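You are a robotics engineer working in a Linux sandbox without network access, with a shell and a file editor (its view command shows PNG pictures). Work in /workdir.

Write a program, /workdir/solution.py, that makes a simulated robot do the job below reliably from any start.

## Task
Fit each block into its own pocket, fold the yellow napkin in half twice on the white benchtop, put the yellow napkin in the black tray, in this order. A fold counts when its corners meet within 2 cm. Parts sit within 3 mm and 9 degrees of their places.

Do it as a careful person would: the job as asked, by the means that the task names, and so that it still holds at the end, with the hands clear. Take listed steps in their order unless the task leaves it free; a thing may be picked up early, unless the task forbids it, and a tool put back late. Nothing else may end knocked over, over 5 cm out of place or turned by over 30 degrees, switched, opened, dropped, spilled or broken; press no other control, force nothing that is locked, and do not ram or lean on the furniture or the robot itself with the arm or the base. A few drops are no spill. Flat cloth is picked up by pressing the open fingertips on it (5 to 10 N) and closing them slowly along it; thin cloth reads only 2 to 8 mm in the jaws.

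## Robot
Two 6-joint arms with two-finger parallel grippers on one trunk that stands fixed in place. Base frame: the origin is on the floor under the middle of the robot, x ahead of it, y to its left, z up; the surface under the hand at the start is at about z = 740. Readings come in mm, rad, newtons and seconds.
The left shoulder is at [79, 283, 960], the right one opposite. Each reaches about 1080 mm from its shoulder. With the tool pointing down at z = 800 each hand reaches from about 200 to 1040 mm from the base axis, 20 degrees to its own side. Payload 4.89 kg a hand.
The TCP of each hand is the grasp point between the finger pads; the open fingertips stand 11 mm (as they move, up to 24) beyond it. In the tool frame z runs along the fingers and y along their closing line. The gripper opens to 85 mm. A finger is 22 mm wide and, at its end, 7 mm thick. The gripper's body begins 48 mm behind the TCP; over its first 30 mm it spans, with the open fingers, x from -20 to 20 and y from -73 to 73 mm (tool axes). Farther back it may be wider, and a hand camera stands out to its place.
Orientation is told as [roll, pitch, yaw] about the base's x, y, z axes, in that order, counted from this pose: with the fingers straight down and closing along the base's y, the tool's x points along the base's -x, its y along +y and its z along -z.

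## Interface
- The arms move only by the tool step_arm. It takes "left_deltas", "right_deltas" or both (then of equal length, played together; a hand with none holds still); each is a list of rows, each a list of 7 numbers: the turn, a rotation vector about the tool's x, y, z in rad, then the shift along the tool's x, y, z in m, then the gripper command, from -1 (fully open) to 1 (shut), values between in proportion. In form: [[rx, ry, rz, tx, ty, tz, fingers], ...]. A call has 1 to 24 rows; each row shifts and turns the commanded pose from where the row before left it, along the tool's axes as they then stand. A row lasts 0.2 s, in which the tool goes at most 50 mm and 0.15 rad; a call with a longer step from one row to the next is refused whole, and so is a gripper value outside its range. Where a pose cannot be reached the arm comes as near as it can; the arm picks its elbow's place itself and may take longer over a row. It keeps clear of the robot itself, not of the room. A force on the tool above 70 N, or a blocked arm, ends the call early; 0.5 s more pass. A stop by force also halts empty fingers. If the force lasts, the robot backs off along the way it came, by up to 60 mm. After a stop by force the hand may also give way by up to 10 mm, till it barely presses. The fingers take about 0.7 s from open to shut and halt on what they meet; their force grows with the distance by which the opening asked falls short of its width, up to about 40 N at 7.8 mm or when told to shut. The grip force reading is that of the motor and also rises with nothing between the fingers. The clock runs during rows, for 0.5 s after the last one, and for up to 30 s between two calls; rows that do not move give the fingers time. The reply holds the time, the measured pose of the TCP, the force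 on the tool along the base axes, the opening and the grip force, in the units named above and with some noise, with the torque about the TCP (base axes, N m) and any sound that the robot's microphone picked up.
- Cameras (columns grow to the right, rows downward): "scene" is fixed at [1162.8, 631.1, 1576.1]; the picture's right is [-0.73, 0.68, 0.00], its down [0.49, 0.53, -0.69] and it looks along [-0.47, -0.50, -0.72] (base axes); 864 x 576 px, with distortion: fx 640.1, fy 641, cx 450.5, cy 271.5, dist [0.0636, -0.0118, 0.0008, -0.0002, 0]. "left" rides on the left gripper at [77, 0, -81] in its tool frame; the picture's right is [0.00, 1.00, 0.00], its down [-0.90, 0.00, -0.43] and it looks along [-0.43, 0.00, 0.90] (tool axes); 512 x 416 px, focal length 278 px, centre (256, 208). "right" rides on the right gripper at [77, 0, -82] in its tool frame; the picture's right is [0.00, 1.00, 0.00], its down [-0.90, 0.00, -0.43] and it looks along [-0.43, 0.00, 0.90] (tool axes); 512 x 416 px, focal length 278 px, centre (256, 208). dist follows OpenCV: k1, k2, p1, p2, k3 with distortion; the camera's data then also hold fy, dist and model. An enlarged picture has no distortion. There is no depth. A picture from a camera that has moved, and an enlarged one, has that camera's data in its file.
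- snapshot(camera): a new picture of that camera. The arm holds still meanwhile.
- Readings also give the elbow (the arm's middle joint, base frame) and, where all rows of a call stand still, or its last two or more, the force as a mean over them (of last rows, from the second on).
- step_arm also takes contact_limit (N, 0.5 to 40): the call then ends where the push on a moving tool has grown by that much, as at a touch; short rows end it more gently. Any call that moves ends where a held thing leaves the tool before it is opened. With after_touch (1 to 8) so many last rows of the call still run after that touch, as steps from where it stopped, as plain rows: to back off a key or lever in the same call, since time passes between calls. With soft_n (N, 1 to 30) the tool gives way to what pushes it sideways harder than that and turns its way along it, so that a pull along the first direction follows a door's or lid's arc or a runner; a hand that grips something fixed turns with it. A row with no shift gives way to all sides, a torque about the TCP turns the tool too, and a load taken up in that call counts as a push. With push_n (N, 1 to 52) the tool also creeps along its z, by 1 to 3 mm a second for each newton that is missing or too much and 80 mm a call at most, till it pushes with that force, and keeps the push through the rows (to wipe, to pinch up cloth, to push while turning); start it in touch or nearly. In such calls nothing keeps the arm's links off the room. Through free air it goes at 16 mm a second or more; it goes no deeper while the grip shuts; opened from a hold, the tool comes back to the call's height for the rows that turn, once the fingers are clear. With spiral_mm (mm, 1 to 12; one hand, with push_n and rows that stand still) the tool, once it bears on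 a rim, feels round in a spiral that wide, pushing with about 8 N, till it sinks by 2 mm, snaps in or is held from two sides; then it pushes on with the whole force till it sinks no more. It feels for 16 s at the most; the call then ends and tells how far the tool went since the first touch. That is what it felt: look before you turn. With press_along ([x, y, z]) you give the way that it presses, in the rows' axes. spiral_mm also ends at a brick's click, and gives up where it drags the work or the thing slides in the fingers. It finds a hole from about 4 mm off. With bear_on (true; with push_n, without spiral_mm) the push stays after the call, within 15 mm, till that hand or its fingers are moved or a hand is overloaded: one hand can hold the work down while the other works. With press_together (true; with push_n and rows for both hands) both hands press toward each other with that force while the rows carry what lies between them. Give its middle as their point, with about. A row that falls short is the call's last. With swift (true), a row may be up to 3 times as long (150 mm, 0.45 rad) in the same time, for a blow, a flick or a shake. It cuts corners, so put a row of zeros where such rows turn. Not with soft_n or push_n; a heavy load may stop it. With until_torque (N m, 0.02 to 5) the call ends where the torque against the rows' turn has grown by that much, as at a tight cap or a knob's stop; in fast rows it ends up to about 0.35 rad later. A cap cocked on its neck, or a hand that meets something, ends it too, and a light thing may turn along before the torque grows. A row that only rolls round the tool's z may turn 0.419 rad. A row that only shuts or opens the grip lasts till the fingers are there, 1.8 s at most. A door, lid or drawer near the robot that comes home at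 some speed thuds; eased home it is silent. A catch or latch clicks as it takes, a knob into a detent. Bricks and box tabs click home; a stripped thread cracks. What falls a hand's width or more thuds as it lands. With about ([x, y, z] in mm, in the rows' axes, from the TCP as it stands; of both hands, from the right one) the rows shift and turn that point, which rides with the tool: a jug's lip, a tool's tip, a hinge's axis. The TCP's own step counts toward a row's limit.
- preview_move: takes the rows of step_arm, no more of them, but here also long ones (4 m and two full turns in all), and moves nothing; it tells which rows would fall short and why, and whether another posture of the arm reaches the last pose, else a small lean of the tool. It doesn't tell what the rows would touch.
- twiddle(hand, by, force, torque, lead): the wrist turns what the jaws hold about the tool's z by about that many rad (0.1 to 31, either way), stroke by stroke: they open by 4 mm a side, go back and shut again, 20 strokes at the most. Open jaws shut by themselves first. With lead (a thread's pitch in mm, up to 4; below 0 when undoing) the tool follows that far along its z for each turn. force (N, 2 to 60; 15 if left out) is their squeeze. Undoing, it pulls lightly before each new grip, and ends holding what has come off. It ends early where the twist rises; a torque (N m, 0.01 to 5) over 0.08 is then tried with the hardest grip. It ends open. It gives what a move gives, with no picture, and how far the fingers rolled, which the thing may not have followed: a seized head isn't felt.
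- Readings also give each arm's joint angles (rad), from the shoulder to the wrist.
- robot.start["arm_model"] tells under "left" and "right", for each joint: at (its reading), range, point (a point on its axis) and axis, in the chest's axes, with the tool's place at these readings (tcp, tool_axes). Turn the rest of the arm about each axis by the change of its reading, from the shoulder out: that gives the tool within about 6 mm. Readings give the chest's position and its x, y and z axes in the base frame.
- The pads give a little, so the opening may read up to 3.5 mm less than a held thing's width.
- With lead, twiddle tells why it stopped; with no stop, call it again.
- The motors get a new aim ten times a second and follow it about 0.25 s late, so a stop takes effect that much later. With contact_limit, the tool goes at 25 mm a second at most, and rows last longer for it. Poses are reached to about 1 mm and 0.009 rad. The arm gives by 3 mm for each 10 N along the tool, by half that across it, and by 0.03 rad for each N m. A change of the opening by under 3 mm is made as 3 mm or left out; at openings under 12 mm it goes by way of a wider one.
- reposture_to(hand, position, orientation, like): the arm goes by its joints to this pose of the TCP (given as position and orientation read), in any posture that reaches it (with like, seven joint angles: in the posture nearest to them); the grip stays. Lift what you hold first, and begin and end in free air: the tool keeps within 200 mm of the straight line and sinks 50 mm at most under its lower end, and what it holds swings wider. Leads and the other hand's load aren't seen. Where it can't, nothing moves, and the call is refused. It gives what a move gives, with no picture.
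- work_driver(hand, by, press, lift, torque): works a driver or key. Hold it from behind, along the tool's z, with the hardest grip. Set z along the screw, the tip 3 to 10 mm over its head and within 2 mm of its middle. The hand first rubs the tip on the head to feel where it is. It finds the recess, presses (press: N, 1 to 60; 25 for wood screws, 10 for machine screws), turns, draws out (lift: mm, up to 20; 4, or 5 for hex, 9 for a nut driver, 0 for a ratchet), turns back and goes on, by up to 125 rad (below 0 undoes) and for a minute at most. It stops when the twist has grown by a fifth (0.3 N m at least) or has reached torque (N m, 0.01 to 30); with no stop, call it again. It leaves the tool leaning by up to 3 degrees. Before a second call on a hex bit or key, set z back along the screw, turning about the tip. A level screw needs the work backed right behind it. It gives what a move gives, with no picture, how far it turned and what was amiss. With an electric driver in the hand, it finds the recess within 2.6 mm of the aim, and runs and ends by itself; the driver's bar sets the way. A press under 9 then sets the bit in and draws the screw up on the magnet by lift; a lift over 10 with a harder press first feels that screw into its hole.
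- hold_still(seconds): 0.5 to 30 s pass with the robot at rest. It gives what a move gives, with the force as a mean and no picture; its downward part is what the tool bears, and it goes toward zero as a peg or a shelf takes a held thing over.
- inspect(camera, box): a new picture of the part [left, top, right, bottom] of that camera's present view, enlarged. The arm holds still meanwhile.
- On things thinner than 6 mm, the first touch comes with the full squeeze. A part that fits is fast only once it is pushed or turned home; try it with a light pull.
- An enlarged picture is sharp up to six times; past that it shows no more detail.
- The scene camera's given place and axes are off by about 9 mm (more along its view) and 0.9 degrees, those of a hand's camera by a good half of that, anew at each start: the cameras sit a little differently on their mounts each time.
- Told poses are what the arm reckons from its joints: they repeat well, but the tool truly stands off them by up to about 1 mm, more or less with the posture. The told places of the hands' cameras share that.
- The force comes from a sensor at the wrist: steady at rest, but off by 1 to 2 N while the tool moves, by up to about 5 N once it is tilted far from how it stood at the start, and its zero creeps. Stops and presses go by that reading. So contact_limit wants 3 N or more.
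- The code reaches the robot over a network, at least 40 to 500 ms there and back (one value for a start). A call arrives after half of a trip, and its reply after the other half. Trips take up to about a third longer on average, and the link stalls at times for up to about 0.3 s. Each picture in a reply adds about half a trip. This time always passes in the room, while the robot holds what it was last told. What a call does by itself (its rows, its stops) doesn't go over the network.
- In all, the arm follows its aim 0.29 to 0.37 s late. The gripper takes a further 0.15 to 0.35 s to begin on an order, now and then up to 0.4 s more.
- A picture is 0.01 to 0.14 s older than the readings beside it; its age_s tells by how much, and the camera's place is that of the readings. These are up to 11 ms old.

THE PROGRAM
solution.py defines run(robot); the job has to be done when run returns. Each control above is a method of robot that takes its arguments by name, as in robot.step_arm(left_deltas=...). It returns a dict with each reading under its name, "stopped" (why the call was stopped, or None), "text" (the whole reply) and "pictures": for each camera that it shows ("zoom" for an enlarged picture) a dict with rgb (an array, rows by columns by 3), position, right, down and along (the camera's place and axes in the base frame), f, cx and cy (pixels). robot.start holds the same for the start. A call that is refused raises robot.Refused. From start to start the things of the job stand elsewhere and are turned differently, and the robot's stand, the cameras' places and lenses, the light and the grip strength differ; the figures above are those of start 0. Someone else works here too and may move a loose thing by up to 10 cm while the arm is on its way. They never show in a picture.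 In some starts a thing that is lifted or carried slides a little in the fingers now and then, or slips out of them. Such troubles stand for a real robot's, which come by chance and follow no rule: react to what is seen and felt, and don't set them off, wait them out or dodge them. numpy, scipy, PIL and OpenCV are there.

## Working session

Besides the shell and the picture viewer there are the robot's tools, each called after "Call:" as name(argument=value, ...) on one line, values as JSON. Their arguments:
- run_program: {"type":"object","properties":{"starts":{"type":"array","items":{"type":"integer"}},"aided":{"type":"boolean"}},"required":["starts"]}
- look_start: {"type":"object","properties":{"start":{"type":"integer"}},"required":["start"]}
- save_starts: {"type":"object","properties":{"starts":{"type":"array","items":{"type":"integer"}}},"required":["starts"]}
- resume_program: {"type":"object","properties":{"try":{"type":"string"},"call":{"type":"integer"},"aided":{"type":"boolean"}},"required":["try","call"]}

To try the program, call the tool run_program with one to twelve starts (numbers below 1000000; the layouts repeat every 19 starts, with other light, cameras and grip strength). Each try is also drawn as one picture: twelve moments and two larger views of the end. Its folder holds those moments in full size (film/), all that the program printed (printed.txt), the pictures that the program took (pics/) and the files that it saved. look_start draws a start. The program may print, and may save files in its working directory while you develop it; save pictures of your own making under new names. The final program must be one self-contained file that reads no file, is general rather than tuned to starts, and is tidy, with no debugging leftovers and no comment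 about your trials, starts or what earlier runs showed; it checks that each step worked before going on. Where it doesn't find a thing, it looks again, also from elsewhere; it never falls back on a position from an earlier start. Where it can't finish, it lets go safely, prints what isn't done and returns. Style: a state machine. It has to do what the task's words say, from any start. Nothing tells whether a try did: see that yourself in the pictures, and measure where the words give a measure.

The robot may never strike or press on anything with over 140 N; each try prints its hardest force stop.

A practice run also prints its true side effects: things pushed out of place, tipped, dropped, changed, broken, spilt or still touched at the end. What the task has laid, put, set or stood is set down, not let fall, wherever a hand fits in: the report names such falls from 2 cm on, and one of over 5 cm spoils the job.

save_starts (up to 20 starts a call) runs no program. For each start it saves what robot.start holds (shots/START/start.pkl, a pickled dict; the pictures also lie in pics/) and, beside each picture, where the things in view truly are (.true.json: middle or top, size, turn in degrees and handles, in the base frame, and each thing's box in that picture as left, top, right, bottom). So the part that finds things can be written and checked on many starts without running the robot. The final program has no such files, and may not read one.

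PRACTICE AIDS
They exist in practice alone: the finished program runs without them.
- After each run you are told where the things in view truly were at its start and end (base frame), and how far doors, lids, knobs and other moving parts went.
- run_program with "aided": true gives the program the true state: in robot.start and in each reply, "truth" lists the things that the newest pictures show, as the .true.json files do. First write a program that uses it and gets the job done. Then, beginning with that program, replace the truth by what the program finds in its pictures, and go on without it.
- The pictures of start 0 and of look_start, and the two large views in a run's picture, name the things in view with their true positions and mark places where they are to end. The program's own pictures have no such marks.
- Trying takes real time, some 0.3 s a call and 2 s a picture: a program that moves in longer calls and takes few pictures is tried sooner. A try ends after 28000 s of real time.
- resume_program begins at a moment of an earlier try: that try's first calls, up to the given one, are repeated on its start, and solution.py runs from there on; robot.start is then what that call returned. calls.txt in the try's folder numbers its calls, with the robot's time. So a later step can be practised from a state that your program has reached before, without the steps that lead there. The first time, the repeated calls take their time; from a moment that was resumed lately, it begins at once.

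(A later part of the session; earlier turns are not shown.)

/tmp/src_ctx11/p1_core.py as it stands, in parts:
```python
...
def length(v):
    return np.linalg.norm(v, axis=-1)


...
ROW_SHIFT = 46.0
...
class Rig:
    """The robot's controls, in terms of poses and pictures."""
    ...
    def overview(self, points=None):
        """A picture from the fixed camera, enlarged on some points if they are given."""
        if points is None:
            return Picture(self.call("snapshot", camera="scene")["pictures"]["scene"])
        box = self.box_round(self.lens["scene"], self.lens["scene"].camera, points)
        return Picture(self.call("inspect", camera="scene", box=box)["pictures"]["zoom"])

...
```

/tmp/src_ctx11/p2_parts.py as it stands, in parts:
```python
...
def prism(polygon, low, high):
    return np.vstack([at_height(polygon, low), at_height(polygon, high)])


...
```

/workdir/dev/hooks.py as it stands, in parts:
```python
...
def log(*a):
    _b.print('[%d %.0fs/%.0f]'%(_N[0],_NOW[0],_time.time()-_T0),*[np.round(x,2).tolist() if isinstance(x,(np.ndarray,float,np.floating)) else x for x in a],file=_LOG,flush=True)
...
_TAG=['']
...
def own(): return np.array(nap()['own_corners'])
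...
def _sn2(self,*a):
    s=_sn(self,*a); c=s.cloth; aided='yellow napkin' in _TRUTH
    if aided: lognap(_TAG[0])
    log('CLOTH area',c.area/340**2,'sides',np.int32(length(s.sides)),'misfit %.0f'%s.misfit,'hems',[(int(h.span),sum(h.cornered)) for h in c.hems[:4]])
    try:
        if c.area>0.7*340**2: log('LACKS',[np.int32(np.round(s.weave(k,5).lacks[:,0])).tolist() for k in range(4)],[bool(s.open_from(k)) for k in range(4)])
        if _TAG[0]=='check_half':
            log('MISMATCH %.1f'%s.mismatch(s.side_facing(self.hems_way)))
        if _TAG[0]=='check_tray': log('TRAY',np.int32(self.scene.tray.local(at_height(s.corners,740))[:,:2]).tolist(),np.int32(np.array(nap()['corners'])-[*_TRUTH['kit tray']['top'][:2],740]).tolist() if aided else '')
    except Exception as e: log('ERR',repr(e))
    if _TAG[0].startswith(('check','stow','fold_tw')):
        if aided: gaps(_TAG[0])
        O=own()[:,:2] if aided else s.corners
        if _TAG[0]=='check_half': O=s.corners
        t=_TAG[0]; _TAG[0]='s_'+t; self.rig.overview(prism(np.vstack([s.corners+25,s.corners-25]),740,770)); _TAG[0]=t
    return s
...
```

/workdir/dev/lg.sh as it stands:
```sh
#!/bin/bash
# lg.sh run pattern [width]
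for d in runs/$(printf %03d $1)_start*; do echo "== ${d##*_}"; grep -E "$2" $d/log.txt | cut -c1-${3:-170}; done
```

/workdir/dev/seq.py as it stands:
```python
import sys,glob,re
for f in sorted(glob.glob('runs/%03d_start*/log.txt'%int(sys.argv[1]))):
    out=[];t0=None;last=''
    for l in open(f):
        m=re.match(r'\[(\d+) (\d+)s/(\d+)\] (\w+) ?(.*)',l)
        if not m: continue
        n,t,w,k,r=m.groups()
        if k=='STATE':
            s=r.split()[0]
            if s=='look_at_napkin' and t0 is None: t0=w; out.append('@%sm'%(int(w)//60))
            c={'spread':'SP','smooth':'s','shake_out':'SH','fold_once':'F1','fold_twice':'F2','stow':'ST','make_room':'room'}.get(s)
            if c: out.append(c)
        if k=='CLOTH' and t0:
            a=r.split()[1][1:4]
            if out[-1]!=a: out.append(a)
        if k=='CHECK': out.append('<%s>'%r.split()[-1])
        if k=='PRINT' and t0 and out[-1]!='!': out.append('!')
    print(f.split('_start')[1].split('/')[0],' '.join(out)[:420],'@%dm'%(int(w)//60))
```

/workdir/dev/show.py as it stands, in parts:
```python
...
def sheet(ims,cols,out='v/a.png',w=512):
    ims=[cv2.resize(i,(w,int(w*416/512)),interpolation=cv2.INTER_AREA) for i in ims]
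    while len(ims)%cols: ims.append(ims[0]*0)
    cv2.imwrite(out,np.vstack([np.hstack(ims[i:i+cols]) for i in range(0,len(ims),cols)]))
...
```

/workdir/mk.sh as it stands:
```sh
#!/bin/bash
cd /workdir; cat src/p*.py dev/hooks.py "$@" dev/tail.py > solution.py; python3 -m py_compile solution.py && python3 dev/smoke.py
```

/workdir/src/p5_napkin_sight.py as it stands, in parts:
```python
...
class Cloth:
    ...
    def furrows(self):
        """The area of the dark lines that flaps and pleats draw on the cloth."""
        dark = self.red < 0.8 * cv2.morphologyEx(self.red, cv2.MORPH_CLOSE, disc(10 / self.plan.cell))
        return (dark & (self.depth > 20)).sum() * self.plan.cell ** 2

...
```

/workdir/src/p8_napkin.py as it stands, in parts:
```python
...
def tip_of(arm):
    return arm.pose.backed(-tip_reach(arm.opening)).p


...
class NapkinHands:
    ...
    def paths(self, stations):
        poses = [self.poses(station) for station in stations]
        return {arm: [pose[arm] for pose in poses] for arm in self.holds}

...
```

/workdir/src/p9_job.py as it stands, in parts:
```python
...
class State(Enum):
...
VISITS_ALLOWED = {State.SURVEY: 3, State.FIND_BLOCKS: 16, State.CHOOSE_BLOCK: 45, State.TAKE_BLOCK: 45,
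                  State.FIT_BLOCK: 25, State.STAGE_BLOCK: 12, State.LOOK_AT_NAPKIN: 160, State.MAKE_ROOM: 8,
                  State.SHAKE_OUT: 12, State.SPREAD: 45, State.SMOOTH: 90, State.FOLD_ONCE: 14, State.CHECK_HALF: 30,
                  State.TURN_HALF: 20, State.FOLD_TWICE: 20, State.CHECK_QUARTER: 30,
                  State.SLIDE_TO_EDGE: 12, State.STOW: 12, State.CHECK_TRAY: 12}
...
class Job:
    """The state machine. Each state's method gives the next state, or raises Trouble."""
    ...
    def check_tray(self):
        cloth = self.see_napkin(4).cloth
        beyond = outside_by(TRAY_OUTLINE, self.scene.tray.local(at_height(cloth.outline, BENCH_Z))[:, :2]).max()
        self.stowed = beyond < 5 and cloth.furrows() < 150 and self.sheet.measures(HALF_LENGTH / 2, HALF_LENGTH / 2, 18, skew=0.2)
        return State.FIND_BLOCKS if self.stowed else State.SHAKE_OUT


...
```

```bash
cd /workdir && sed -i 's/cloth.furrows() < 150 and self.sheet.measures(HALF/cloth.furrows() < 250 and self.sheet.measures(HALF/' src/p9_job.py && cat > dev/b1.py <<'E'
LIMIT=3300
def _mx():
    O=own(); return length(O[:,None]-O).max()
def _half():
    O=own(); return min(max(length(O[0]-O[1]),length(O[2]-O[3])),max(length(O[0]-O[3]),length(O[1]-O[2])))
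_c1,_c2,_c3=Job.check_half,Job.check_quarter,Job.check_tray
def c1(self):
    r=_c1(self); log('CHECK half',r.name,'%.0f'%_half()); return r
def c2(self):
    r=_c2(self); log('CHECK quarter',r.name,'%.0f'%_mx(),'fur %.0f'%self.sheet.cloth.furrows()); return r
def c3(self):
    r=_c3(self); log('CHECK tray',r.name,'%.0f'%_mx(),'fur %.0f'%self.sheet.cloth.furrows()); return r
Job.check_half,Job.check_quarter,Job.check_tray=c1,c2,c3
def _lim(name):
    f=getattr(Job,name)
    def g(self):
        if _time.time()-_T0>LIMIT: log('TIME'); VISITS_ALLOWED[State.LOOK_AT_NAPKIN]=0; return State.LOOK_AT_NAPKIN
        return f(self)
    setattr(Job,name,g)
_lim('spread'); _lim('shake_out')
_go=Rig.go
def _go2(self,paths,step=ROW_SHIFT,rest=0):
    a=self.right
    if _TAG[0]=='fold_twice' and a in paths and a.opening<14 and len(paths[a])==5:
        P=paths[a]
        for part in [P[:2],P[2:]]:
            _go(self,{a:part},step,int(len(part)==3))
            if len(part)==2: t=_TAG[0]; _TAG[0]='t3'; c=tip_of(a)[:2]; self.overview(prism(np.array([c-(100,150),c+(170,70)]),740,880)); _TAG[0]=t
    else: _go(self,paths,step,rest)
Rig.go=_go2
E
./mk.sh dev/b1.py
```

```text
smoke ok
```

Call:
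run_program(starts=[81,84,89,76,83,77,78,82,86,87,92,94], aided=true)

```text
start 81: the program ran to its end; ended at 1611 s after 926 calls; force stops 4, the hardest at 70 N; side effects: none; picture: runs/081_start81/film.png
truly, at the start (base frame, mm): block board middle [712.0, 171.0, 750.0], turned 179.0 degrees; square block middle [273.0, 109.0, 761.0], turned 13.0 degrees; round block middle [459.0, 83.0, 761.0], turned 120.0 degrees; hexagonal block middle [398.0, 334.0, 761.0], turned 124.0 degrees; triangular block middle [338.0, 54.0, 761.0], turned -58.0 degrees; oblong block middle [328.0, -6.0, 761.0], turned -22.0 degrees; half-round block middle [262.0, 196.0, 761.0], turned 167.0 degrees; pentagonal block middle [383.0, 488.0, 761.0], turned -90.0 degrees; oval block middle [333.0, 259.0, 761.0], turned 21.0 degrees; trapezoid block middle [329.0, 121.0, 761.0], turned 78.0 degrees; yellow napkin middle [517.0, -167.0, 762.0], its own corners [[509.0, -72.0, 741.0], [464.0, -155.0, 741.0], [586.0, -299.0, 741.0], [590.0, -95.0, 742.0]], 28% lying open; white benchtop top [575.0, -100.0, 740.0], turned -90.0 degrees; kit tray top [420.0, -435.0, 744.0], turned -90.0 degrees; black tray middle [420.0, -435.0, 755.0], turned -90.0 degrees
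truly, at the end (base frame, mm): block board middle [712.0, 170.0, 750.0], turned 179.0 degrees; square block middle [768.0, 113.0, 768.0], turned -1.0 degrees; round block middle [711.0, 114.0, 768.0], turned 110.0 degrees; hexagonal block middle [656.0, 115.0, 768.0], turned 119.0 degrees; triangular block middle [772.0, 172.0, 768.0], turned -60.0 degrees; oblong block middle [712.0, 170.0, 768.0], turned -1.0 degrees; half-round block middle [656.0, 170.0, 768.0], turned 180.0 degrees; pentagonal block middle [770.0, 225.0, 768.0], turned -109.0 degrees; oval block middle [712.0, 226.0, 768.0], turned 0.0 degrees; trapezoid block middle [656.0, 226.0, 768.0], turned 179.0 degrees; yellow napkin middle [476.0, -3.0, 745.0], its own corners [[507.0, -159.0, 741.0], [367.0, 52.0, 741.0], [473.0, 217.0, 741.0], [336.0, -81.0, 744.0]], 49% lying open; white benchtop top [575.0, -100.0, 740.0], turned -90.0 degrees; kit tray top [420.0, -435.0, 744.0], turned -90.0 degrees; black tray middle [420.0, -435.0, 755.0], turned -90.0 degrees

start 84: the program ran to its end; ended at 1704 s after 853 calls; force stops 1, the hardest at 70 N; side effects: none; picture: runs/081_start84/film.png
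truly, at the start (base frame, mm): block board middle [607.0, 133.0, 750.0], turned -93.0 degrees; square block middle [393.0, 206.0, 761.0], turned -105.0 degrees; round block middle [374.0, 33.0, 761.0], turned 29.0 degrees; hexagonal block middle [463.0, 261.0, 761.0], turned 90.0 degrees; triangular block middle [399.0, 97.0, 761.0], turned -51.0 degrees; oblong block middle [467.0, 102.0, 761.0], turned 22.0 degrees; half-round block middle [504.0, -14.0, 761.0], turned -50.0 degrees; pentagonal block middle [306.0, 191.0, 761.0], turned -150.0 degrees; oval block middle [499.0, 345.0, 761.0], turned 52.0 degrees; trapezoid block middle [554.0, 402.0, 761.0], turned 91.0 degrees; yellow napkin middle [544.0, -230.0, 761.0], its own corners [[520.0, -143.0, 740.0], [470.0, -244.0, 741.0], [606.0, -360.0, 741.0], [575.0, -145.0, 741.0]], 28% lying open; white benchtop top [625.0, -150.0, 740.0], turned -90.0 degrees; kit tray top [470.0, -485.0, 744.0], turned -90.0 degrees; black tray middle [470.0, -485.0, 755.0], turned -90.0 degrees
truly, at the end (base frame, mm): block board middle [603.0, 136.0, 750.0], turned -93.0 degrees; square block middle [662.0, 188.0, 768.0], turned -93.0 degrees; round block middle [659.0, 133.0, 768.0], turned 40.0 degrees; hexagonal block middle [656.0, 77.0, 768.0], turned 87.0 degrees; triangular block middle [612.0, 192.0, 768.0], turned -94.0 degrees; oblong block middle [603.0, 136.0, 768.0], turned 87.0 degrees; half-round block middle [601.0, 80.0, 768.0], turned -93.0 degrees; pentagonal block middle [550.0, 194.0, 768.0], turned -164.0 degrees; oval block middle [547.0, 140.0, 768.0], turned 88.0 degrees; trapezoid block middle [544.0, 83.0, 768.0], turned -93.0 degrees; yellow napkin middle [532.0, -128.0, 748.0], its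 own corners [[496.0, 13.0, 741.0], [473.0, -17.0, 747.0], [473.0, -276.0, 741.0], [518.0, -301.0, 742.0]], 30% lying open; white benchtop top [625.0, -150.0, 740.0], turned -90.0 degrees; kit tray top [467.0, -485.0, 744.0], turned -89.0 degrees; black tray middle [467.0, -485.0, 755.0], turned -89.0 degrees

start 89: the program ran to its end; ended at 1636 s after 798 calls; force stops 2, the hardest at 70 N; side effects: none; picture: runs/081_start89/film.png
truly, at the start (base frame, mm): block board middle [714.0, 231.0, 750.0], turned 63.0 degrees; square block middle [428.0, 175.0, 761.0], turned 120.0 degrees; round block middle [495.0, 193.0, 761.0], turned 71.0 degrees; hexagonal block middle [514.0, 343.0, 761.0], turned -43.0 degrees; triangular block middle [567.0, 551.0, 761.0], turned 123.0 degrees; oblong block middle [461.0, 64.0, 761.0], turned -141.0 degrees; half-round block middle [735.0, 468.0, 761.0], turned -95.0 degrees; pentagonal block middle [760.0, 407.0, 761.0], turned -66.0 degrees; oval block middle [544.0, 406.0, 761.0], turned -179.0 degrees; trapezoid block middle [498.0, 132.0, 761.0], turned 22.0 degrees; yellow napkin middle [577.0, -39.0, 759.0], its own corners [[571.0, 53.0, 741.0], [516.0, -38.0, 741.0], [626.0, -182.0, 741.0], [634.0, 48.0, 741.0]], 29% lying open; white benchtop top [725.0, 0.0, 740.0], turned -90.0 degrees; kit tray top [570.0, -335.0, 744.0], turned -90.0 degrees; black tray middle [570.0, -335.0, 755.0], turned -90.0 degrees
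truly, at the end (base frame, mm): block board middle [714.0, 231.0, 750.0], turned 63.0 degrees; square block middle [638.0, 207.0, 768.0], turned 153.0 degrees; round block middle [664.0, 256.0, 768.0], turned 65.0 degrees; hexagonal block middle [689.0, 307.0, 768.0], turned -57.0 degrees; triangular block middle [689.0, 176.0, 768.0], turned -177.0 degrees; oblong block middle [714.0, 232.0, 768.0], turned -117.0 degrees; half-round block middle [738.0, 282.0, 768.0], turned 63.0 degrees; pentagonal block middle [740.0, 156.0, 768.0], turned -80.0 degrees; oval block middle [764.0, 206.0, 768.0], turned -117.0 degrees; trapezoid block middle [789.0, 257.0, 768.0], turned 63.0 degrees; yellow napkin middle [641.0, -40.0, 745.0], its own corners [[724.0, -192.0, 741.0], [682.0, 112.0, 775.0], [650.0, 121.0, 780.0], [712.0, -199.0, 747.0]], 41% lying open; white benchtop top [725.0, 0.0, 740.0], turned -90.0 degrees; kit tray top [572.0, -361.0, 744.0], turned -89.0 degrees; black tray middle [572.0, -361.0, 755.0], turned -89.0 degrees

start 76: the program ran to its end; ended at 2165 s after 998 calls; force stops 0; side effects: kit tray was pushed out of place; picture: runs/081_start76/film.png
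truly, at the start (base frame, mm): block board middle [870.0, 206.0, 750.0], turned -166.0 degrees; square block middle [629.0, 130.0, 761.0], turned -89.0 degrees; round block middle [719.0, 278.0, 761.0], turned -158.0 degrees; hexagonal block middle [887.0, 413.0, 761.0], turned 33.0 degrees; triangular block middle [674.0, 456.0, 761.0], turned -155.0 degrees; oblong block middle [701.0, 374.0, 761.0], turned 34.0 degrees; half-round block middle [745.0, 428.0, 761.0], turned -150.0 degrees; pentagonal block middle [680.0, 546.0, 761.0], turned 10.0 degrees; oval block middle [622.0, 239.0, 761.0], turned -18.0 degrees; trapezoid block middle [799.0, 361.0, 761.0], turned -156.0 degrees; yellow napkin middle [798.0, -49.0, 760.0], its own corners [[791.0, 41.0, 741.0], [737.0, -65.0, 741.0], [842.0, -188.0, 741.0], [879.0, 5.0, 741.0]], 28% lying open; white benchtop top [925.0, 0.0, 740.0], turned -90.0 degrees; kit tray top [770.0, -335.0, 744.0], turned -90.0 degrees; black tray middle [770.0, -335.0, 755.0], turned -90.0 degrees
truly, at the end (base frame, mm): block board middle [869.0, 206.0, 750.0], turned -167.0 degrees; square block middle [937.0, 164.0, 768.0], turned -77.0 degrees; round block middle [882.0, 152.0, 768.0], turned -167.0 degrees; hexagonal block middle [828.0, 139.0, 768.0], turned 13.0 degrees; triangular block middle [925.0, 213.0, 768.0], turned -167.0 degrees; oblong block middle [869.0, 207.0, 768.0], turned 13.0 degrees; half-round block middle [815.0, 192.0, 768.0], turned -167.0 degrees; pentagonal block middle [911.0, 275.0, 768.0], turned -23.0 degrees; oval block middle [857.0, 261.0, 768.0], turned 10.0 degrees; trapezoid block middle [802.0, 247.0, 768.0], turned -167.0 degrees; yellow napkin middle [759.0, -76.0, 742.0],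 its own corners [[642.0, -236.0, 747.0], [887.0, -224.0, 741.0], [917.0, 87.0, 744.0], [652.0, 86.0, 751.0]], 77% lying open; white benchtop top [925.0, 0.0, 740.0], turned -90.0 degrees; kit tray top [765.0, -389.0, 744.0], turned -93.0 degrees

start 83: the program ran to its end; ended at 1828 s after 858 calls; force stops 0; side effects: none; picture: runs/081_start83/film.png
truly, at the start (base frame, mm): block board middle [807.0, 143.0, 750.0], turned 11.0 degrees; square block middle [705.0, 505.0, 761.0], turned -92.0 degrees; round block middle [740.0, 284.0, 761.0], turned -125.0 degrees; hexagonal block middle [590.0, 395.0, 761.0], turned -86.0 degrees; triangular block middle [657.0, 424.0, 761.0], turned -137.0 degrees; oblong block middle [661.0, 339.0, 761.0], turned 58.0 degrees; half-round block middle [672.0, 146.0, 761.0], turned -121.0 degrees; pentagonal block middle [579.0, 227.0, 761.0], turned 58.0 degrees; oval block middle [641.0, 510.0, 761.0], turned -21.0 degrees; trapezoid block middle [862.0, 371.0, 761.0], turned 106.0 degrees; yellow napkin middle [761.0, -117.0, 763.0], its own corners [[722.0, -28.0, 741.0], [724.0, -135.0, 740.0], [879.0, -196.0, 741.0], [762.0, -29.0, 741.0]], 27% lying open; white benchtop top [825.0, -50.0, 740.0], turned -90.0 degrees; kit tray top [670.0, -385.0, 744.0], turned -90.0 degrees
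truly, at the end (base frame, mm): block board middle [808.0, 144.0, 750.0], turned 11.0 degrees; square block middle [742.0, 188.0, 768.0], turned -79.0 degrees; round block middle [797.0, 199.0, 768.0], turned -133.0 degrees; hexagonal block middle [852.0, 210.0, 768.0], turned -109.0 degrees; triangular block middle [758.0, 131.0, 768.0], turned -109.0 degrees; oblong block middle [808.0, 144.0, 768.0], turned 11.0 degrees; half-round block middle [862.0, 155.0, 768.0], turned 11.0 degrees; pentagonal block middle [763.0, 78.0, 768.0], turned 84.0 degrees; oval block middle [819.0, 89.0, 768.0], turned 11.0 degrees; trapezoid block middle [874.0, 100.0, 768.0], turned 11.0 degrees; yellow napkin middle [606.0, -128.0, 740.0], its own corners [[463.0, -54.0, 710.0], [447.0, -49.0, 722.0], [768.0, -53.0, 746.0], [765.0, -46.0, 748.0]], 48% lying open; white benchtop top [825.0, -50.0, 740.0], turned -90.0 degrees; kit tray top [671.0, -428.0, 744.0], turned -91.0 degrees; black tray middle [671.0, -428.0, 755.0], turned -91.0 degrees

start 77: the program ran to its end; ended at 745 s after 381 calls; force stops 0; side effects: none; picture: runs/081_start77/film.png
truly, at the start (base frame, mm): block board middle [864.0, 245.0, 750.0], turned 150.0 degrees; square block middle [513.0, 512.0, 761.0], turned -123.0 degrees; round block middle [767.0, 477.0, 761.0], turned 74.0 degrees; hexagonal block middle [724.0, 398.0, 761.0], turned -35.0 degrees; triangular block middle [542.0, 155.0, 761.0], turned -19.0 degrees; oblong block middle [615.0, 277.0, 761.0], turned -135.0 degrees; half-round block middle [545.0, 348.0, 761.0], turned 119.0 degrees; pentagonal block middle [482.0, -7.0, 761.0], turned 23.0 degrees; oval block middle [661.0, 328.0, 761.0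], turned -12.0 degrees; trapezoid block middle [610.0, 212.0, 761.0], turned 25.0 degrees; yellow napkin middle [746.0, -52.0, 762.0], its own corners [[690.0, 20.0, 741.0], [682.0, -72.0, 741.0], [812.0, -149.0, 744.0], [762.0, 50.0, 743.0]], 26% lying open; white benchtop top [775.0, -50.0, 740.0], turned -90.0 degrees; kit tray top [620.0, -385.0, 744.0], turned -90.0 degrees; black tray middle [620.0, -385.0, 755.0], turned -90.0 degrees
truly, at the end (base frame, mm): block board middle [863.0, 249.0, 750.0], turned 149.0 degrees; square block middle [882.0, 171.0, 768.0], turned -120.0 degrees; round block middle [834.0, 200.0, 768.0], turned 82.0 degrees; hexagonal block middle [786.0, 230.0, 768.0], turned -89.0 degrees; triangular block middle [908.0, 224.0, 768.0], turned 29.0 degrees; oblong block middle [863.0, 249.0, 768.0], turned 149.0 degrees; half-round block middle [815.0, 277.0, 768.0], turned 149.0 degrees; pentagonal block middle [940.0, 269.0, 768.0], turned 5.0 degrees; oval block middle [892.0, 296.0, 768.0], turned -31.0 degrees; trapezoid block middle [845.0, 326.0, 768.0], turned 149.0 degrees; yellow napkin middle [620.0, -377.0, 746.0], its own corners [[534.0, -307.0, 745.0], [534.0, -307.0, 746.0], [533.0, -303.0, 746.0], [532.0, -312.0, 748.0]], 26% lying open; white benchtop top [775.0, -50.0, 740.0], turned -90.0 degrees; kit tray top [620.0, -385.0, 744.0], turned -90.0 degrees; black tray middle [620.0, -385.0, 755.0], turned -90.0 degrees

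start 78: the program ran to its end; ended at 1831 s after 742 calls; force stops 0; side effects: none; picture: runs/081_start78/film.png
truly, at the start (base frame, mm): block board middle [846.0, 208.0, 750.0], turned -165.0 degrees; square block middle [832.0, 399.0, 761.0], turned -2.0 degrees; round block middle [560.0, 447.0, 761.0], turned -152.0 degrees; hexagonal block middle [549.0, 139.0, 761.0], turned 85.0 degrees; triangular block middle [677.0, 345.0, 761.0], turned 4.0 degrees; oblong block middle [626.0, 516.0, 761.0], turned -125.0 degrees; half-round block middle [588.0, 379.0, 761.0], turned -125.0 degrees; pentagonal block middle [608.0, 211.0, 761.0], turned 103.0 degrees; oval block middle [513.0, 362.0, 761.0], turned 78.0 degrees; trapezoid block middle [698.0, 189.0, 761.0], turned -170.0 degrees; yellow napkin middle [688.0, -66.0, 768.0], its own corners [[660.0, 22.0, 741.0], [641.0, -83.0, 741.0], [758.0, -187.0, 741.0], [752.0, 15.0, 741.0]], 28% lying open; white benchtop top [825.0, 0.0, 740.0], turned -90.0 degrees; kit tray top [670.0, -335.0, 744.0], turned -90.0 degrees; black tray middle [670.0, -335.0, 755.0], turned -90.0 degrees
truly, at the end (base frame, mm): block board middle [846.0, 208.0, 750.0], turned -165.0 degrees; square block middle [915.0, 169.0, 768.0], turned 15.0 degrees; round block middle [860.0, 154.0, 768.0], turned -146.0 degrees; hexagonal block middle [806.0, 139.0, 768.0], turned 76.0 degrees; triangular block middle [904.0, 226.0, 768.0], turned -44.0 degrees; oblong block middle [846.0, 208.0, 768.0], turned -165.0 degrees; half-round block middle [792.0, 193.0, 768.0], turned -165.0 degrees; pentagonal block middle [885.0, 275.0, 768.0], turned 123.0 degrees; oval block middle [832.0, 262.0, 768.0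], turned -165.0 degrees; trapezoid block middle [778.0, 248.0, 768.0], turned -165.0 degrees; yellow napkin middle [584.0, -77.0, 742.0], its own corners [[518.0, -253.0, 747.0], [500.0, 83.0, 741.0], [510.0, 91.0, 741.0], [523.0, -222.0, 742.0]], 51% lying open; white benchtop top [825.0, 0.0, 740.0], turned -90.0 degrees; kit tray top [665.0, -379.0, 744.0], turned -89.0 degrees; black tray middle [665.0, -379.0, 755.0], turned -89.0 degrees

start 82: the program ran to its end; ended at 1794 s after 873 calls; force stops 0; side effects: none; picture: runs/081_start82/film.png
truly, at the start (base frame, mm): block board middle [874.0, 238.0, 750.0], turned 153.0 degrees; square block middle [681.0, 95.0, 761.0], turned 101.0 degrees; round block middle [576.0, 314.0, 761.0], turned 54.0 degrees; hexagonal block middle [744.0, 427.0, 761.0], turned -94.0 degrees; triangular block middle [811.0, 394.0, 761.0], turned -6.0 degrees; oblong block middle [616.0, 377.0, 761.0], turned 123.0 degrees; half-round block middle [722.0, 285.0, 761.0], turned -67.0 degrees; pentagonal block middle [639.0, 222.0, 761.0], turned -4.0 degrees; oval block middle [712.0, 522.0, 761.0], turned 63.0 degrees; trapezoid block middle [808.0, 469.0, 761.0], turned 45.0 degrees; yellow napkin middle [824.0, -35.0, 763.0], its own corners [[783.0, 43.0, 741.0], [757.0, -54.0, 740.0], [914.0, -124.0, 741.0], [880.0, 50.0, 741.0]], 25% lying open; white benchtop top [875.0, 0.0, 740.0], turned -90.0 degrees; kit tray top [720.0, -335.0, 744.0], turned -90.0 degrees; black tray middle [720.0, -335.0, 755.0], turned -90.0 degrees
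truly, at the end (base frame, mm): block board middle [876.0, 240.0, 750.0], turned 153.0 degrees; square block middle [901.0, 164.0, 768.0], turned 64.0 degrees; round block middle [851.0, 190.0, 768.0], turned 58.0 degrees; hexagonal block middle [801.0, 215.0, 768.0], turned -86.0 degrees; triangular block middle [923.0, 219.0, 768.0], turned 34.0 degrees; oblong block middle [876.0, 239.0, 768.0], turned 153.0 degrees; half-round block middle [825.0, 264.0, 768.0], turned 154.0 degrees; pentagonal block middle [951.0, 266.0, 768.0], turned 10.0 degrees; oval block middle [901.0, 290.0, 768.0], turned -27.0 degrees; trapezoid block middle [852.0, 315.0, 768.0], turned 154.0 degrees; yellow napkin middle [637.0, -28.0, 746.0], its own corners [[726.0, 39.0, 741.0], [713.0, 43.0, 752.0], [725.0, 38.0, 745.0], [716.0, 47.0, 741.0]], 25% lying open; white benchtop top [875.0, 0.0, 740.0], turned -90.0 degrees; kit tray top [720.0, -354.0, 744.0], turned -90.0 degrees

start 86: the program ran to its end; ended at 1374 s after 608 calls; force stops 0; side effects: none; picture: runs/081_start86/film.png
truly, at the start (base frame, mm): block board middle [824.0, 242.0, 750.0], turned -87.0 degrees; square block middle [664.0, 375.0, 761.0], turned 156.0 degrees; round block middle [492.0, 573.0, 761.0], turned 29.0 degrees; hexagonal block middle [487.0, 333.0, 761.0], turned -152.0 degrees; triangular block middle [780.0, 567.0, 761.0], turned 123.0 degrees; oblong block middle [718.0, 408.0, 761.0], turned 75.0 degrees; half-round block middle [718.0, 486.0, 761.0], turned 162.0 degrees; pentagonal block middle [532.0, 443.0, 761.0], turned -132.0 degrees; oval block middle [697.0, 247.0, 761.0], turned -2.0 degrees; trapezoid block middle [593.0, 290.0, 761.0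], turned -54.0 degrees; yellow napkin middle [607.0, 38.0, 762.0], its own corners [[601.0, 125.0, 741.0], [536.0, 51.0, 741.0], [648.0, -113.0, 741.0], [683.0, 112.0, 741.0]], 29% lying open; white benchtop top [775.0, 50.0, 740.0], turned -90.0 degrees; kit tray top [620.0, -285.0, 744.0], turned -90.0 degrees; black tray middle [620.0, -285.0, 755.0], turned -90.0 degrees
truly, at the end (base frame, mm): block board middle [824.0, 242.0, 750.0], turned -87.0 degrees; square block middle [878.0, 300.0, 768.0], turned -177.0 degrees; round block middle [880.0, 245.0, 768.0], turned 25.0 degrees; hexagonal block middle [883.0, 189.0, 768.0], turned -147.0 degrees; triangular block middle [819.0, 294.0, 768.0], turned 154.0 degrees; oblong block middle [824.0, 242.0, 768.0], turned 93.0 degrees; half-round block middle [828.0, 186.0, 768.0], turned -87.0 degrees; pentagonal block middle [766.0, 293.0, 768.0], turned -160.0 degrees; oval block middle [769.0, 239.0, 768.0], turned -87.0 degrees; trapezoid block middle [771.0, 183.0, 768.0], turned -87.0 degrees; yellow napkin middle [617.0, -275.0, 747.0], its own corners [[535.0, -200.0, 751.0], [527.0, -206.0, 751.0], [533.0, -206.0, 747.0], [533.0, -210.0, 749.0]], 26% lying open; white benchtop top [775.0, 50.0, 740.0], turned -90.0 degrees; kit tray top [620.0, -283.0, 744.0], turned -90.0 degrees

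start 87: the program ran to its end; ended at 2127 s after 913 calls; force stops 1, the hardest at 70 N; side effects: none; picture: runs/081_start87/film.png
truly, at the start (base frame, mm): block board middle [1011.0, 255.0, 750.0], turned -12.0 degrees; square block middle [775.0, 447.0, 761.0], turned -3.0 degrees; round block middle [647.0, 406.0, 761.0], turned 53.0 degrees; hexagonal block middle [851.0, 119.0, 761.0], turned 133.0 degrees; triangular block middle [704.0, 307.0, 761.0], turned 25.0 degrees; oblong block middle [728.0, 103.0, 761.0], turned 106.0 degrees; half-round block middle [887.0, 493.0, 761.0], turned -172.0 degrees; pentagonal block middle [953.0, 530.0, 761.0], turned 119.0 degrees; oval block middle [736.0, 213.0, 761.0], turned -4.0 degrees; trapezoid block middle [720.0, 558.0, 761.0], turned 100.0 degrees; yellow napkin middle [821.0, -66.0, 760.0], its own corners [[768.0, 3.0, 741.0], [772.0, -103.0, 741.0], [882.0, -180.0, 741.0], [850.0, 36.0, 741.0]], 26% lying open; white benchtop top [925.0, 0.0, 740.0], turned -90.0 degrees; kit tray top [770.0, -335.0, 744.0], turned -90.0 degrees; black tray middle [770.0, -335.0, 755.0], turned -90.0 degrees
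truly, at the end (base frame, mm): block board middle [1011.0, 255.0, 750.0], turned -12.0 degrees; square block middle [968.0, 322.0, 768.0], turned -12.0 degrees; round block middle [1024.0, 310.0, 768.0], turned 55.0 degrees; hexagonal block middle [1078.0, 299.0, 768.0], turned 108.0 degrees; triangular block middle [958.0, 271.0, 768.0], turned -12.0 degrees; oblong block middle [1011.0, 256.0, 768.0], turned 168.0 degrees; half-round block middle [1066.0, 245.0, 768.0], turned -12.0 degrees; pentagonal block middle [944.0, 211.0, 768.0], turned 132.0 degrees; oval block middle [1000.0, 201.0, 768.0], turned -11.0 degrees; trapezoid block middle [1054.0, 188.0, 768.0], turned -12.0 degrees; yellow napkin middle [822.0, -21.0, 742.0], its own corners [[943.0, -163.0, 745.0], [860.0, 135.0, 743.0], [631.0, 96.0, 749.0], [720.0, -213.0, 741.0]], 83% lying open; white benchtop top [925.0, 0.0, 740.0], turned -90.0 degrees; kit tray top [770.0, -335.0, 744.0], turned -90.0 degrees

start 92: the program ran to its end; ended at 1460 s after 676 calls; force stops 0; side effects: none; picture: runs/081_start92/film.png
truly, at the start (base frame, mm): block board middle [984.0, 212.0, 750.0], turned -167.0 degrees; square block middle [639.0, 424.0, 761.0], turned 31.0 degrees; round block middle [780.0, 490.0, 761.0], turned -23.0 degrees; hexagonal block middle [709.0, 484.0, 761.0], turned -105.0 degrees; triangular block middle [677.0, 184.0, 761.0], turned 51.0 degrees; oblong block middle [797.0, 103.0, 761.0], turned -97.0 degrees; half-round block middle [652.0, 88.0, 761.0], turned 31.0 degrees; pentagonal block middle [782.0, 328.0, 761.0], turned 129.0 degrees; oval block middle [671.0, 347.0, 761.0], turned 4.0 degrees; trapezoid block middle [696.0, 249.0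, 761.0], turned -75.0 degrees; yellow napkin middle [874.0, -107.0, 759.0], its own corners [[879.0, -15.0, 741.0], [828.0, -71.0, 741.0], [921.0, -231.0, 741.0], [940.0, -30.0, 741.0]], 30% lying open; white benchtop top [925.0, -50.0, 740.0], turned -90.0 degrees; kit tray top [770.0, -385.0, 744.0], turned -90.0 degrees; black tray middle [770.0, -385.0, 755.0], turned -90.0 degrees
truly, at the end (base frame, mm): block board middle [983.0, 215.0, 750.0], turned -167.0 degrees; square block middle [1051.0, 172.0, 768.0], turned 13.0 degrees; round block middle [996.0, 160.0, 768.0], turned -16.0 degrees; hexagonal block middle [942.0, 147.0, 768.0], turned -107.0 degrees; triangular block middle [1033.0, 229.0, 768.0], turned 73.0 degrees; oblong block middle [983.0, 214.0, 768.0], turned -167.0 degrees; half-round block middle [929.0, 201.0, 768.0], turned -166.0 degrees; pentagonal block middle [1024.0, 281.0, 768.0], turned 121.0 degrees; oval block middle [971.0, 269.0, 768.0], turned 13.0 degrees; trapezoid block middle [917.0, 257.0, 768.0], turned -167.0 degrees; yellow napkin middle [804.0, -95.0, 745.0], its own corners [[848.0, -258.0, 741.0], [849.0, 57.0, 743.0], [672.0, 77.0, 741.0], [666.0, -248.0, 747.0]], 64% lying open; white benchtop top [925.0, -50.0, 740.0], turned -90.0 degrees; kit tray top [771.0, -388.0, 744.0], turned -90.0 degrees

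start 94: the program ran to its end; ended at 1123 s after 522 calls; force stops 0; side effects: none; picture: runs/081_start94/film.png
truly, at the start (base frame, mm): block board middle [813.0, 282.0, 750.0], turned -45.0 degrees; square block middle [586.0, 479.0, 761.0], turned -133.0 degrees; round block middle [665.0, 469.0, 761.0], turned 106.0 degrees; hexagonal block middle [623.0, 58.0, 761.0], turned -32.0 degrees; triangular block middle [536.0, 263.0, 761.0], turned -118.0 degrees; oblong block middle [664.0, 263.0, 761.0], turned 93.0 degrees; half-round block middle [665.0, 179.0, 761.0], turned -87.0 degrees; pentagonal block middle [866.0, 51.0, 761.0], turned 38.0 degrees; oval block middle [538.0, 14.0, 761.0], turned -71.0 degrees; trapezoid block middle [529.0, 413.0, 761.0], turned 5.0 degrees; yellow napkin middle [741.0, -171.0, 762.0], its own corners [[708.0, -99.0, 741.0], [670.0, -184.0, 741.0], [769.0, -288.0, 741.0], [782.0, -109.0, 741.0]], 26% lying open; white benchtop top [825.0, -100.0, 740.0], turned -90.0 degrees; kit tray top [670.0, -435.0, 744.0], turned -90.0 degrees; black tray middle [670.0, -435.0, 755.0], turned -90.0 degrees
truly, at the end (base frame, mm): block board middle [813.0, 282.0, 750.0], turned -45.0 degrees; square block middle [813.0, 361.0, 768.0], turned -135.0 degrees; round block middle [852.0, 321.0, 768.0], turned 109.0 degrees; hexagonal block middle [892.0, 282.0, 768.0], turned -45.0 degrees; triangular block middle [775.0, 316.0, 768.0], turned -165.0 degrees; oblong block middle [812.0, 282.0, 768.0], turned 135.0 degrees; half-round block middle [853.0, 243.0, 768.0], turned -45.0 degrees; pentagonal block middle [733.0, 283.0, 768.0], turned 28.0 degrees; oval block middle [773.0, 242.0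, 768.0], turned -45.0 degrees; trapezoid block middle [813.0, 202.0, 768.0], turned -45.0 degrees; yellow napkin middle [667.0, -421.0, 750.0], its own corners [[584.0, -362.0, 746.0], [578.0, -364.0, 746.0], [580.0, -359.0, 745.0], [582.0, -357.0, 745.0]], 24% lying open; white benchtop top [825.0, -100.0, 740.0], turned -90.0 degrees; kit tray top [670.0, -435.0, 744.0], turned -90.0 degrees; black tray middle [670.0, -435.0, 755.0], turned -90.0 degrees
```

```bash
cd /workdir; python3 dev/seq.py 81; dev/lg.sh 81 "PRINT|CRASH|ERR" 150 | sed 's/^\[\([0-9]*\) [^]]*\] PRINT/\1/' | uniq -f1 | head -70
```

```text
76 @16m .26 room .26 SP .79 s .8 s .81 s .79 s .79 s .79 s SP .77 s .79 s .8 s SP .76 s .86 s .87 s .9 s SP .73 s .89 s .94 s F1 .48 <1> F2 .46 .24 <373> SH .23 SP .4 SP .36 SP .74 SP .78 s .86 s .86 s SP ! .86 SP .75 s .75 s ! @55m
77 @7m .25 SP .5 SP .78 s .93 s .95 s F1 .48 <5> F2 .46 .23 <0> ST .23 .24 <0> ! @23m
78 @6m .27 room .27 SP .25 SP .34 SP .74 s .73 s .73 s SP .8 s .92 s .93 s .94 s .94 s F1 .48 <11> F2 .46 .23 <634> SH .38 SP .54 SP .81 s .85 s .87 s .89 s .9 s .91 s .96 s F1 .48 <16> F2 .47 F2 .45 SP .4 SP .73 s .84 s .91 s .93 s F1 .48 <32> ! @55m
81 @5m .27 SP .29 SP .33 SP .48 SP .72 s .74 s .75 s .85 s .86 s .86 s .88 s .89 s .89 s SP .42 SH .29 SP .36 SP .64 SP .79 s .92 s .92 s .93 s F1 .46 <10> SP .81 s .85 s .92 s .93 s .94 s F1 .48 <6> F2 .46 ! .46 <10> F2 .44 SP .48 SP .43 SP .46 ! @55m
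82 @5m .24 room .24 SP .53 SP .56 SP .69 s .69 s .71 s .71 s SP .52 SP .66 SP .61 SP .69 SP .83 s .89 s .94 s F1 .48 <13> F2 .46 F2 .45 SP .34 SP .57 SP .78 s .9 s .94 s .94 s .94 s .94 s F1 .47 <10> F2 .46 .23 <539> SH .38 SP .65 SP .84 s .9 s .89 s .9 s F1 .48 <14> F2 .46 .23 <350> ! @61m
83 @5m .25 room .25 SP .76 s .79 s .81 s .89 s .9 s .91 s .91 s .95 s F1 .48 <9> F2 .46 SP .47 SP .4 SP .39 SP .37 SH .41 SP .44 SP .68 SP .79 s .89 s .9 s .92 s .94 s .96 s F1 .48 <9> F2 .46 F2 .44 SP .36 SP .48 SP .38 SP .8 s .92 s .94 s .95 s .97 s F1 .48 <8> F2 .46 F2 .44 ! @56m
84 @5m .26 SP .34 SP .55 SP .76 s .81 s .84 s SP .78 s .9 s .9 s .92 s .95 s F1 .48 <8> F2 .46 .3 <206> SH .38 SP .57 SP .72 s .85 s .9 s .9 s .9 s .9 s SP .8 s .87 s .86 s SP .78 s .87 s .91 s .94 s F1 .48 <10> F2 .46 .23 <469> SH .32 SP .34 SP .28 ! @56m
86 @6m .27 room .27 SP .63 SP .64 SP .66 SP .67 s .67 s .66 s SP .66 s .66 s .66 SP .79 s .79 s .77 s .77 s SP .78 s .87 s .9 s .92 s .93 s F1 .47 <9> F2 .46 .23 <2> ST .23 .24 <0> ! @44m
87 @6m .25 SP .41 SP .71 s .71 s .71 s .72 s SP ! .68 s .73 s .74 s .75 s .77 s SP .81 s .91 s .93 s F1 .47 <9> F2 .45 .23 <564> SH .33 SP .45 SP .38 SP .51 SP .8 s .85 s .92 s .94 s .94 s .94 s F1 .48 <6> F2 .46 .23 <691> SH .29 SP .27 SP .3 SP .75 s .73 s .76 s .77 s .76 s .79 s .79 s ! @60m
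89 @5m .27 room .27 SP ! .27 SP .52 SP .81 s .81 s SP .68 s .75 s .76 s .78 s SP .74 s .76 s .77 s .78 s SP .81 s .77 s .76 s SP .29 SP .32 SH .24 SP .34 SP .47 SP .66 SP .73 s .81 s .88 s .93 s .95 s F1 .48 <9> F2 .47 ! .47 <14> F2 .46 SP .38 ! @55m
92 @6m .28 SP .22 SP .34 SP ! .34 SP ! .34 SH .25 SP .26 SP .29 SP .33 SP .49 SH .23 SP .42 SP ! .25 SP .31 SP .49 SH .28 SP .64 SP .7 SP .52 SP .76 s .76 s .77 s SP .62 ! @55m
94 @5m .25 SP .35 SP .72 SP .84 SP .72 s .84 s .85 s .87 s .87 s .88 s .88 s SP .76 s .84 s .86 s .93 s F1 .48 <8> F2 .46 .23 <0> ST .23 .22 <0> ! @34m
== start76
74 FIT_BLOCK: the left hand ended 6 mm short (stopped in row 3 (left hand): the held thing left the tool; the commanded pose is now t
451 CHOOSE_BLOCK: no block can be gripped
952 SPREAD: the left hand ended 195 mm short (stopped in row 3 (right hand): the held thing left the tool; the commanded pose is no
998 Gave up at LOOK_AT_NAPKIN: the napkin is not in the tray, folded twice.
== start77
45 FIT_BLOCK: the left hand ended 228 mm short (stopped in row 10 (left hand): the held thing left the tool; the commanded pose is now 
141 FIT_BLOCK: the left hand ended 1 mm short (stopped in row 3 (left hand): the held thing left the tool; the commanded pose is now 
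381 Done.
== start78
742 Gave up at LOOK_AT_NAPKIN: the napkin is not in the tray, folded twice.
== start81
765 FOLD_TWICE: the right jaws read 0.0 mm, which is not a good pinch of cloth
926 Gave up at LOOK_AT_NAPKIN: the napkin is not in the tray, folded twice.
== start82
873 Gave up at LOOK_AT_NAPKIN: the napkin is not in the tray, folded twice.
== start83
858 Gave up at LOOK_AT_NAPKIN: the napkin is not in the tray, folded twice.
== start84
853 Gave up at LOOK_AT_NAPKIN: the napkin is not in the tray, folded twice.
== start86
608 Done.
== start87
301 SPREAD: the left hand ended 195 mm short (stopped in row 4 (right hand): the held thing left the tool; the commanded pose is now
913 Gave up at LOOK_AT_NAPKIN: the napkin is not in the tray, folded twice.
== start89
199 SPREAD: the left hand ended 172 mm short (stopped in row 5 (left hand): the held thing left the tool; the commanded pose is now t
745 FOLD_TWICE: the right hand ended 35 mm short (out of reach)
798 Gave up at LOOK_AT_NAPKIN: the napkin is not in the tray, folded twice.
== start92
247 SPREAD: the left hand ended 31 mm short (out of reach)
258 SPREAD: the left hand ended 32 mm short (out of reach)
433 SPREAD: the left hand ended 126 mm short (stopped in row 10 (left hand): the held thing left the tool; the commanded pose is now
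676 Gave up at LOOK_AT_NAPKIN: the napkin is not in the tray, folded twice.
== start94
522 Done.
```

```bash
cd /workdir && R=81_76,81_77,81_78,81_82,81_84,81_86,81_87,81_94; python3 dev/sh.py 8 240 $R t3,s_check_q; dev/lg.sh 81 "CHECK (quarter|tray)|FACES" 60 | tr '\n' ' ' | sed 's/==/\n/g; s/\[\([0-9]*\) [^]]*\]/\1/g; s/CHECK //g; s/FACES right/F/g'
```

```text
 start76 772 F 1.9 pitch 0.85 790 quarter SHAKE_OUT 19 fur 373 
 start77 327 F 2.0 pitch 0.85 342 quarter SLIDE_TO_EDGE 9 fur 0 360 F 3.1 pitch 0.86 374 tray FIND_BLOCKS 9 fur 0 
 start78 415 F 2.1 pitch 0.85 430 quarter SHAKE_OUT 18 fur 634 
 start81 764 F 0.0 pitch 0.62 
 start82 692 F 2.3 pitch 0.85 707 quarter SHAKE_OUT 21 fur 539 856 F 2.1 pitch 0.85 871 quarter SHAKE_OUT 17 fur 350 
 start83 
 start84 429 F 11.2 pitch 0.50 447 quarter SHAKE_OUT 262 fur 206 758 F 2.8 pitch 0.50 776 quarter SHAKE_OUT 41 fur 469 
 start86 542 F 1.9 pitch 0.75 560 quarter SLIDE_TO_EDGE 12 fur 2 589 F 3.1 pitch 0.85 602 tray FIND_BLOCKS 10 fur 0 
 start87 453 F 2.5 pitch 0.86 468 quarter SHAKE_OUT 34 fur 564 698 F 12.0 pitch 0.85 716 quarter SHAKE_OUT 25 fur 691 
 start89 
 start92 
 start94 468 F 2.0 pitch 0.85 483 quarter SLIDE_TO_EDGE 11 fur 0 501 F 2.7 pitch 0.85 515 tray FIND_BLOCKS 8 fur 0 
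```

View /workdir/v/a.png

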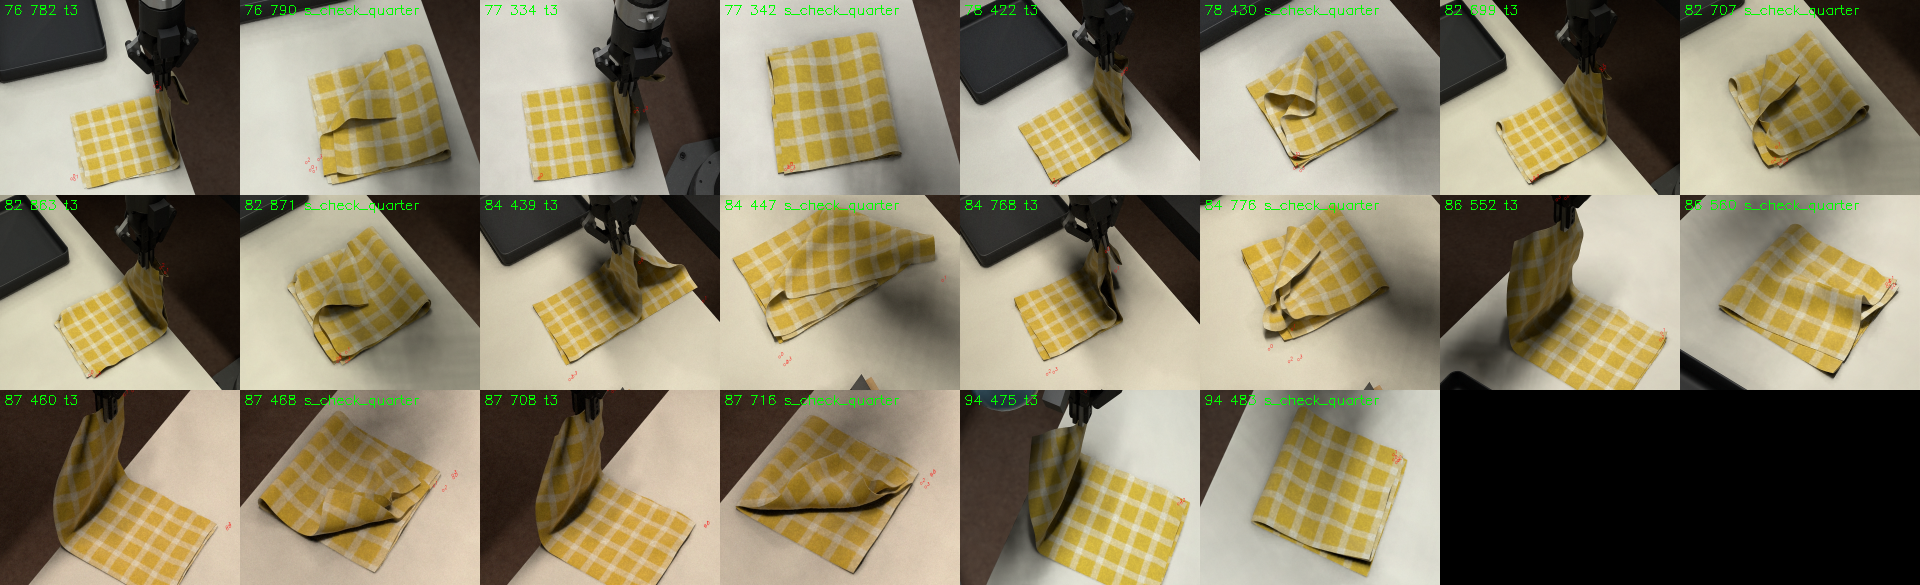

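```bash
cd /workdir && python3 dev/sh.py 7 270 81_78,81_81,81_82,81_83,81_89 s_fold_tw; for s in 78 81 82 83 89; do echo == $s; grep -E "NAP fold_twice" -A1 runs/081_start$s/log.txt | grep -v "^--" | sed 's/^\[\([0-9]*\) [^]]*\]/\1/; s/ hems.*//; s/ open.*//; s/NAP fold_twice//; s/CLOTH area//' | paste - - | cut -c1-170; done
```

```text
== 78
410  [[457, 7, 727], [461, 10, 731], [784, -6, 745], [777, -1, 741]]	410  0.46 sides [322, 162, 328, 166] misfit 6
611  [[781, -3, 751], [457, 5, 755], [450, 12, 739], [766, -7, 748]]	611  0.47 sides [329, 162, 327, 166] misfit 7
625  [[772, -2, 751], [444, 2, 739], [445, 7, 721], [757, -6, 748]]	625  0.45 sides [310, 163, 321, 167] misfit 8
== 81
759  [[206, 14, 733], [531, 1, 741], [534, -1, 741], [207, 16, 740]]	759  0.46 sides [326, 163, 327, 163] misfit 6
847  [[202, -27, 725], [521, -43, 741], [525, -45, 741], [200, -27, 732]]	847  0.44 sides [306, 163, 319, 164] misfit 4
== 82
493  [[505, 41, 730], [829, 22, 748], [838, 15, 746], [511, 45, 741]]	493  0.46 sides [324, 161, 331, 164] misfit 8
506  [[498, 35, 727], [820, 21, 748], [829, 13, 745], [503, 38, 739]]	506  0.45 sides [311, 162, 328, 164] misfit 8
687  [[834, 33, 743], [513, 38, 727], [503, 41, 732], [828, 38, 750]]	687  0.46 sides [322, 162, 330, 163] misfit 5
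851  [[837, 31, 743], [511, 45, 727], [502, 40, 733], [827, 38, 741]]	851  0.46 sides [321, 166, 332, 164] misfit 7
== 83
345  [[782, -52, 741], [455, -60, 741], [447, -61, 734], [775, -46, 741]]	345  0.46 sides [167, 313, 162, 331] misfit 11
634  [[459, -46, 726], [453, -45, 741], [780, -50, 747], [773, -45, 747]]	634  0.46 sides [330, 161, 322, 166] misfit 5
648  [[467, -48, 709], [451, -46, 717], [770, -50, 747], [764, -45, 747]]	648  0.44 sides [166, 310, 161, 309] misfit 4
841  [[458, -50, 728], [454, -45, 741], [777, -51, 746], [773, -44, 747]]	841  0.46 sides [334, 161, 321, 165] misfit 6
855  [[463, -54, 710], [447, -49, 722], [768, -53, 746], [765, -46, 748]]	855  0.44 sides [165, 313, 161, 310] misfit 4
== 89
741  [[685, 54, 744], [352, 65, 734], [348, 64, 747], [681, 51, 744]]	741  0.47 sides [323, 164, 336, 164] misfit 4
765  [[678, 52, 744], [351, 66, 731], [345, 65, 742], [674, 49, 744]]	765  0.46 sides [316, 162, 331, 165] misfit 6
```

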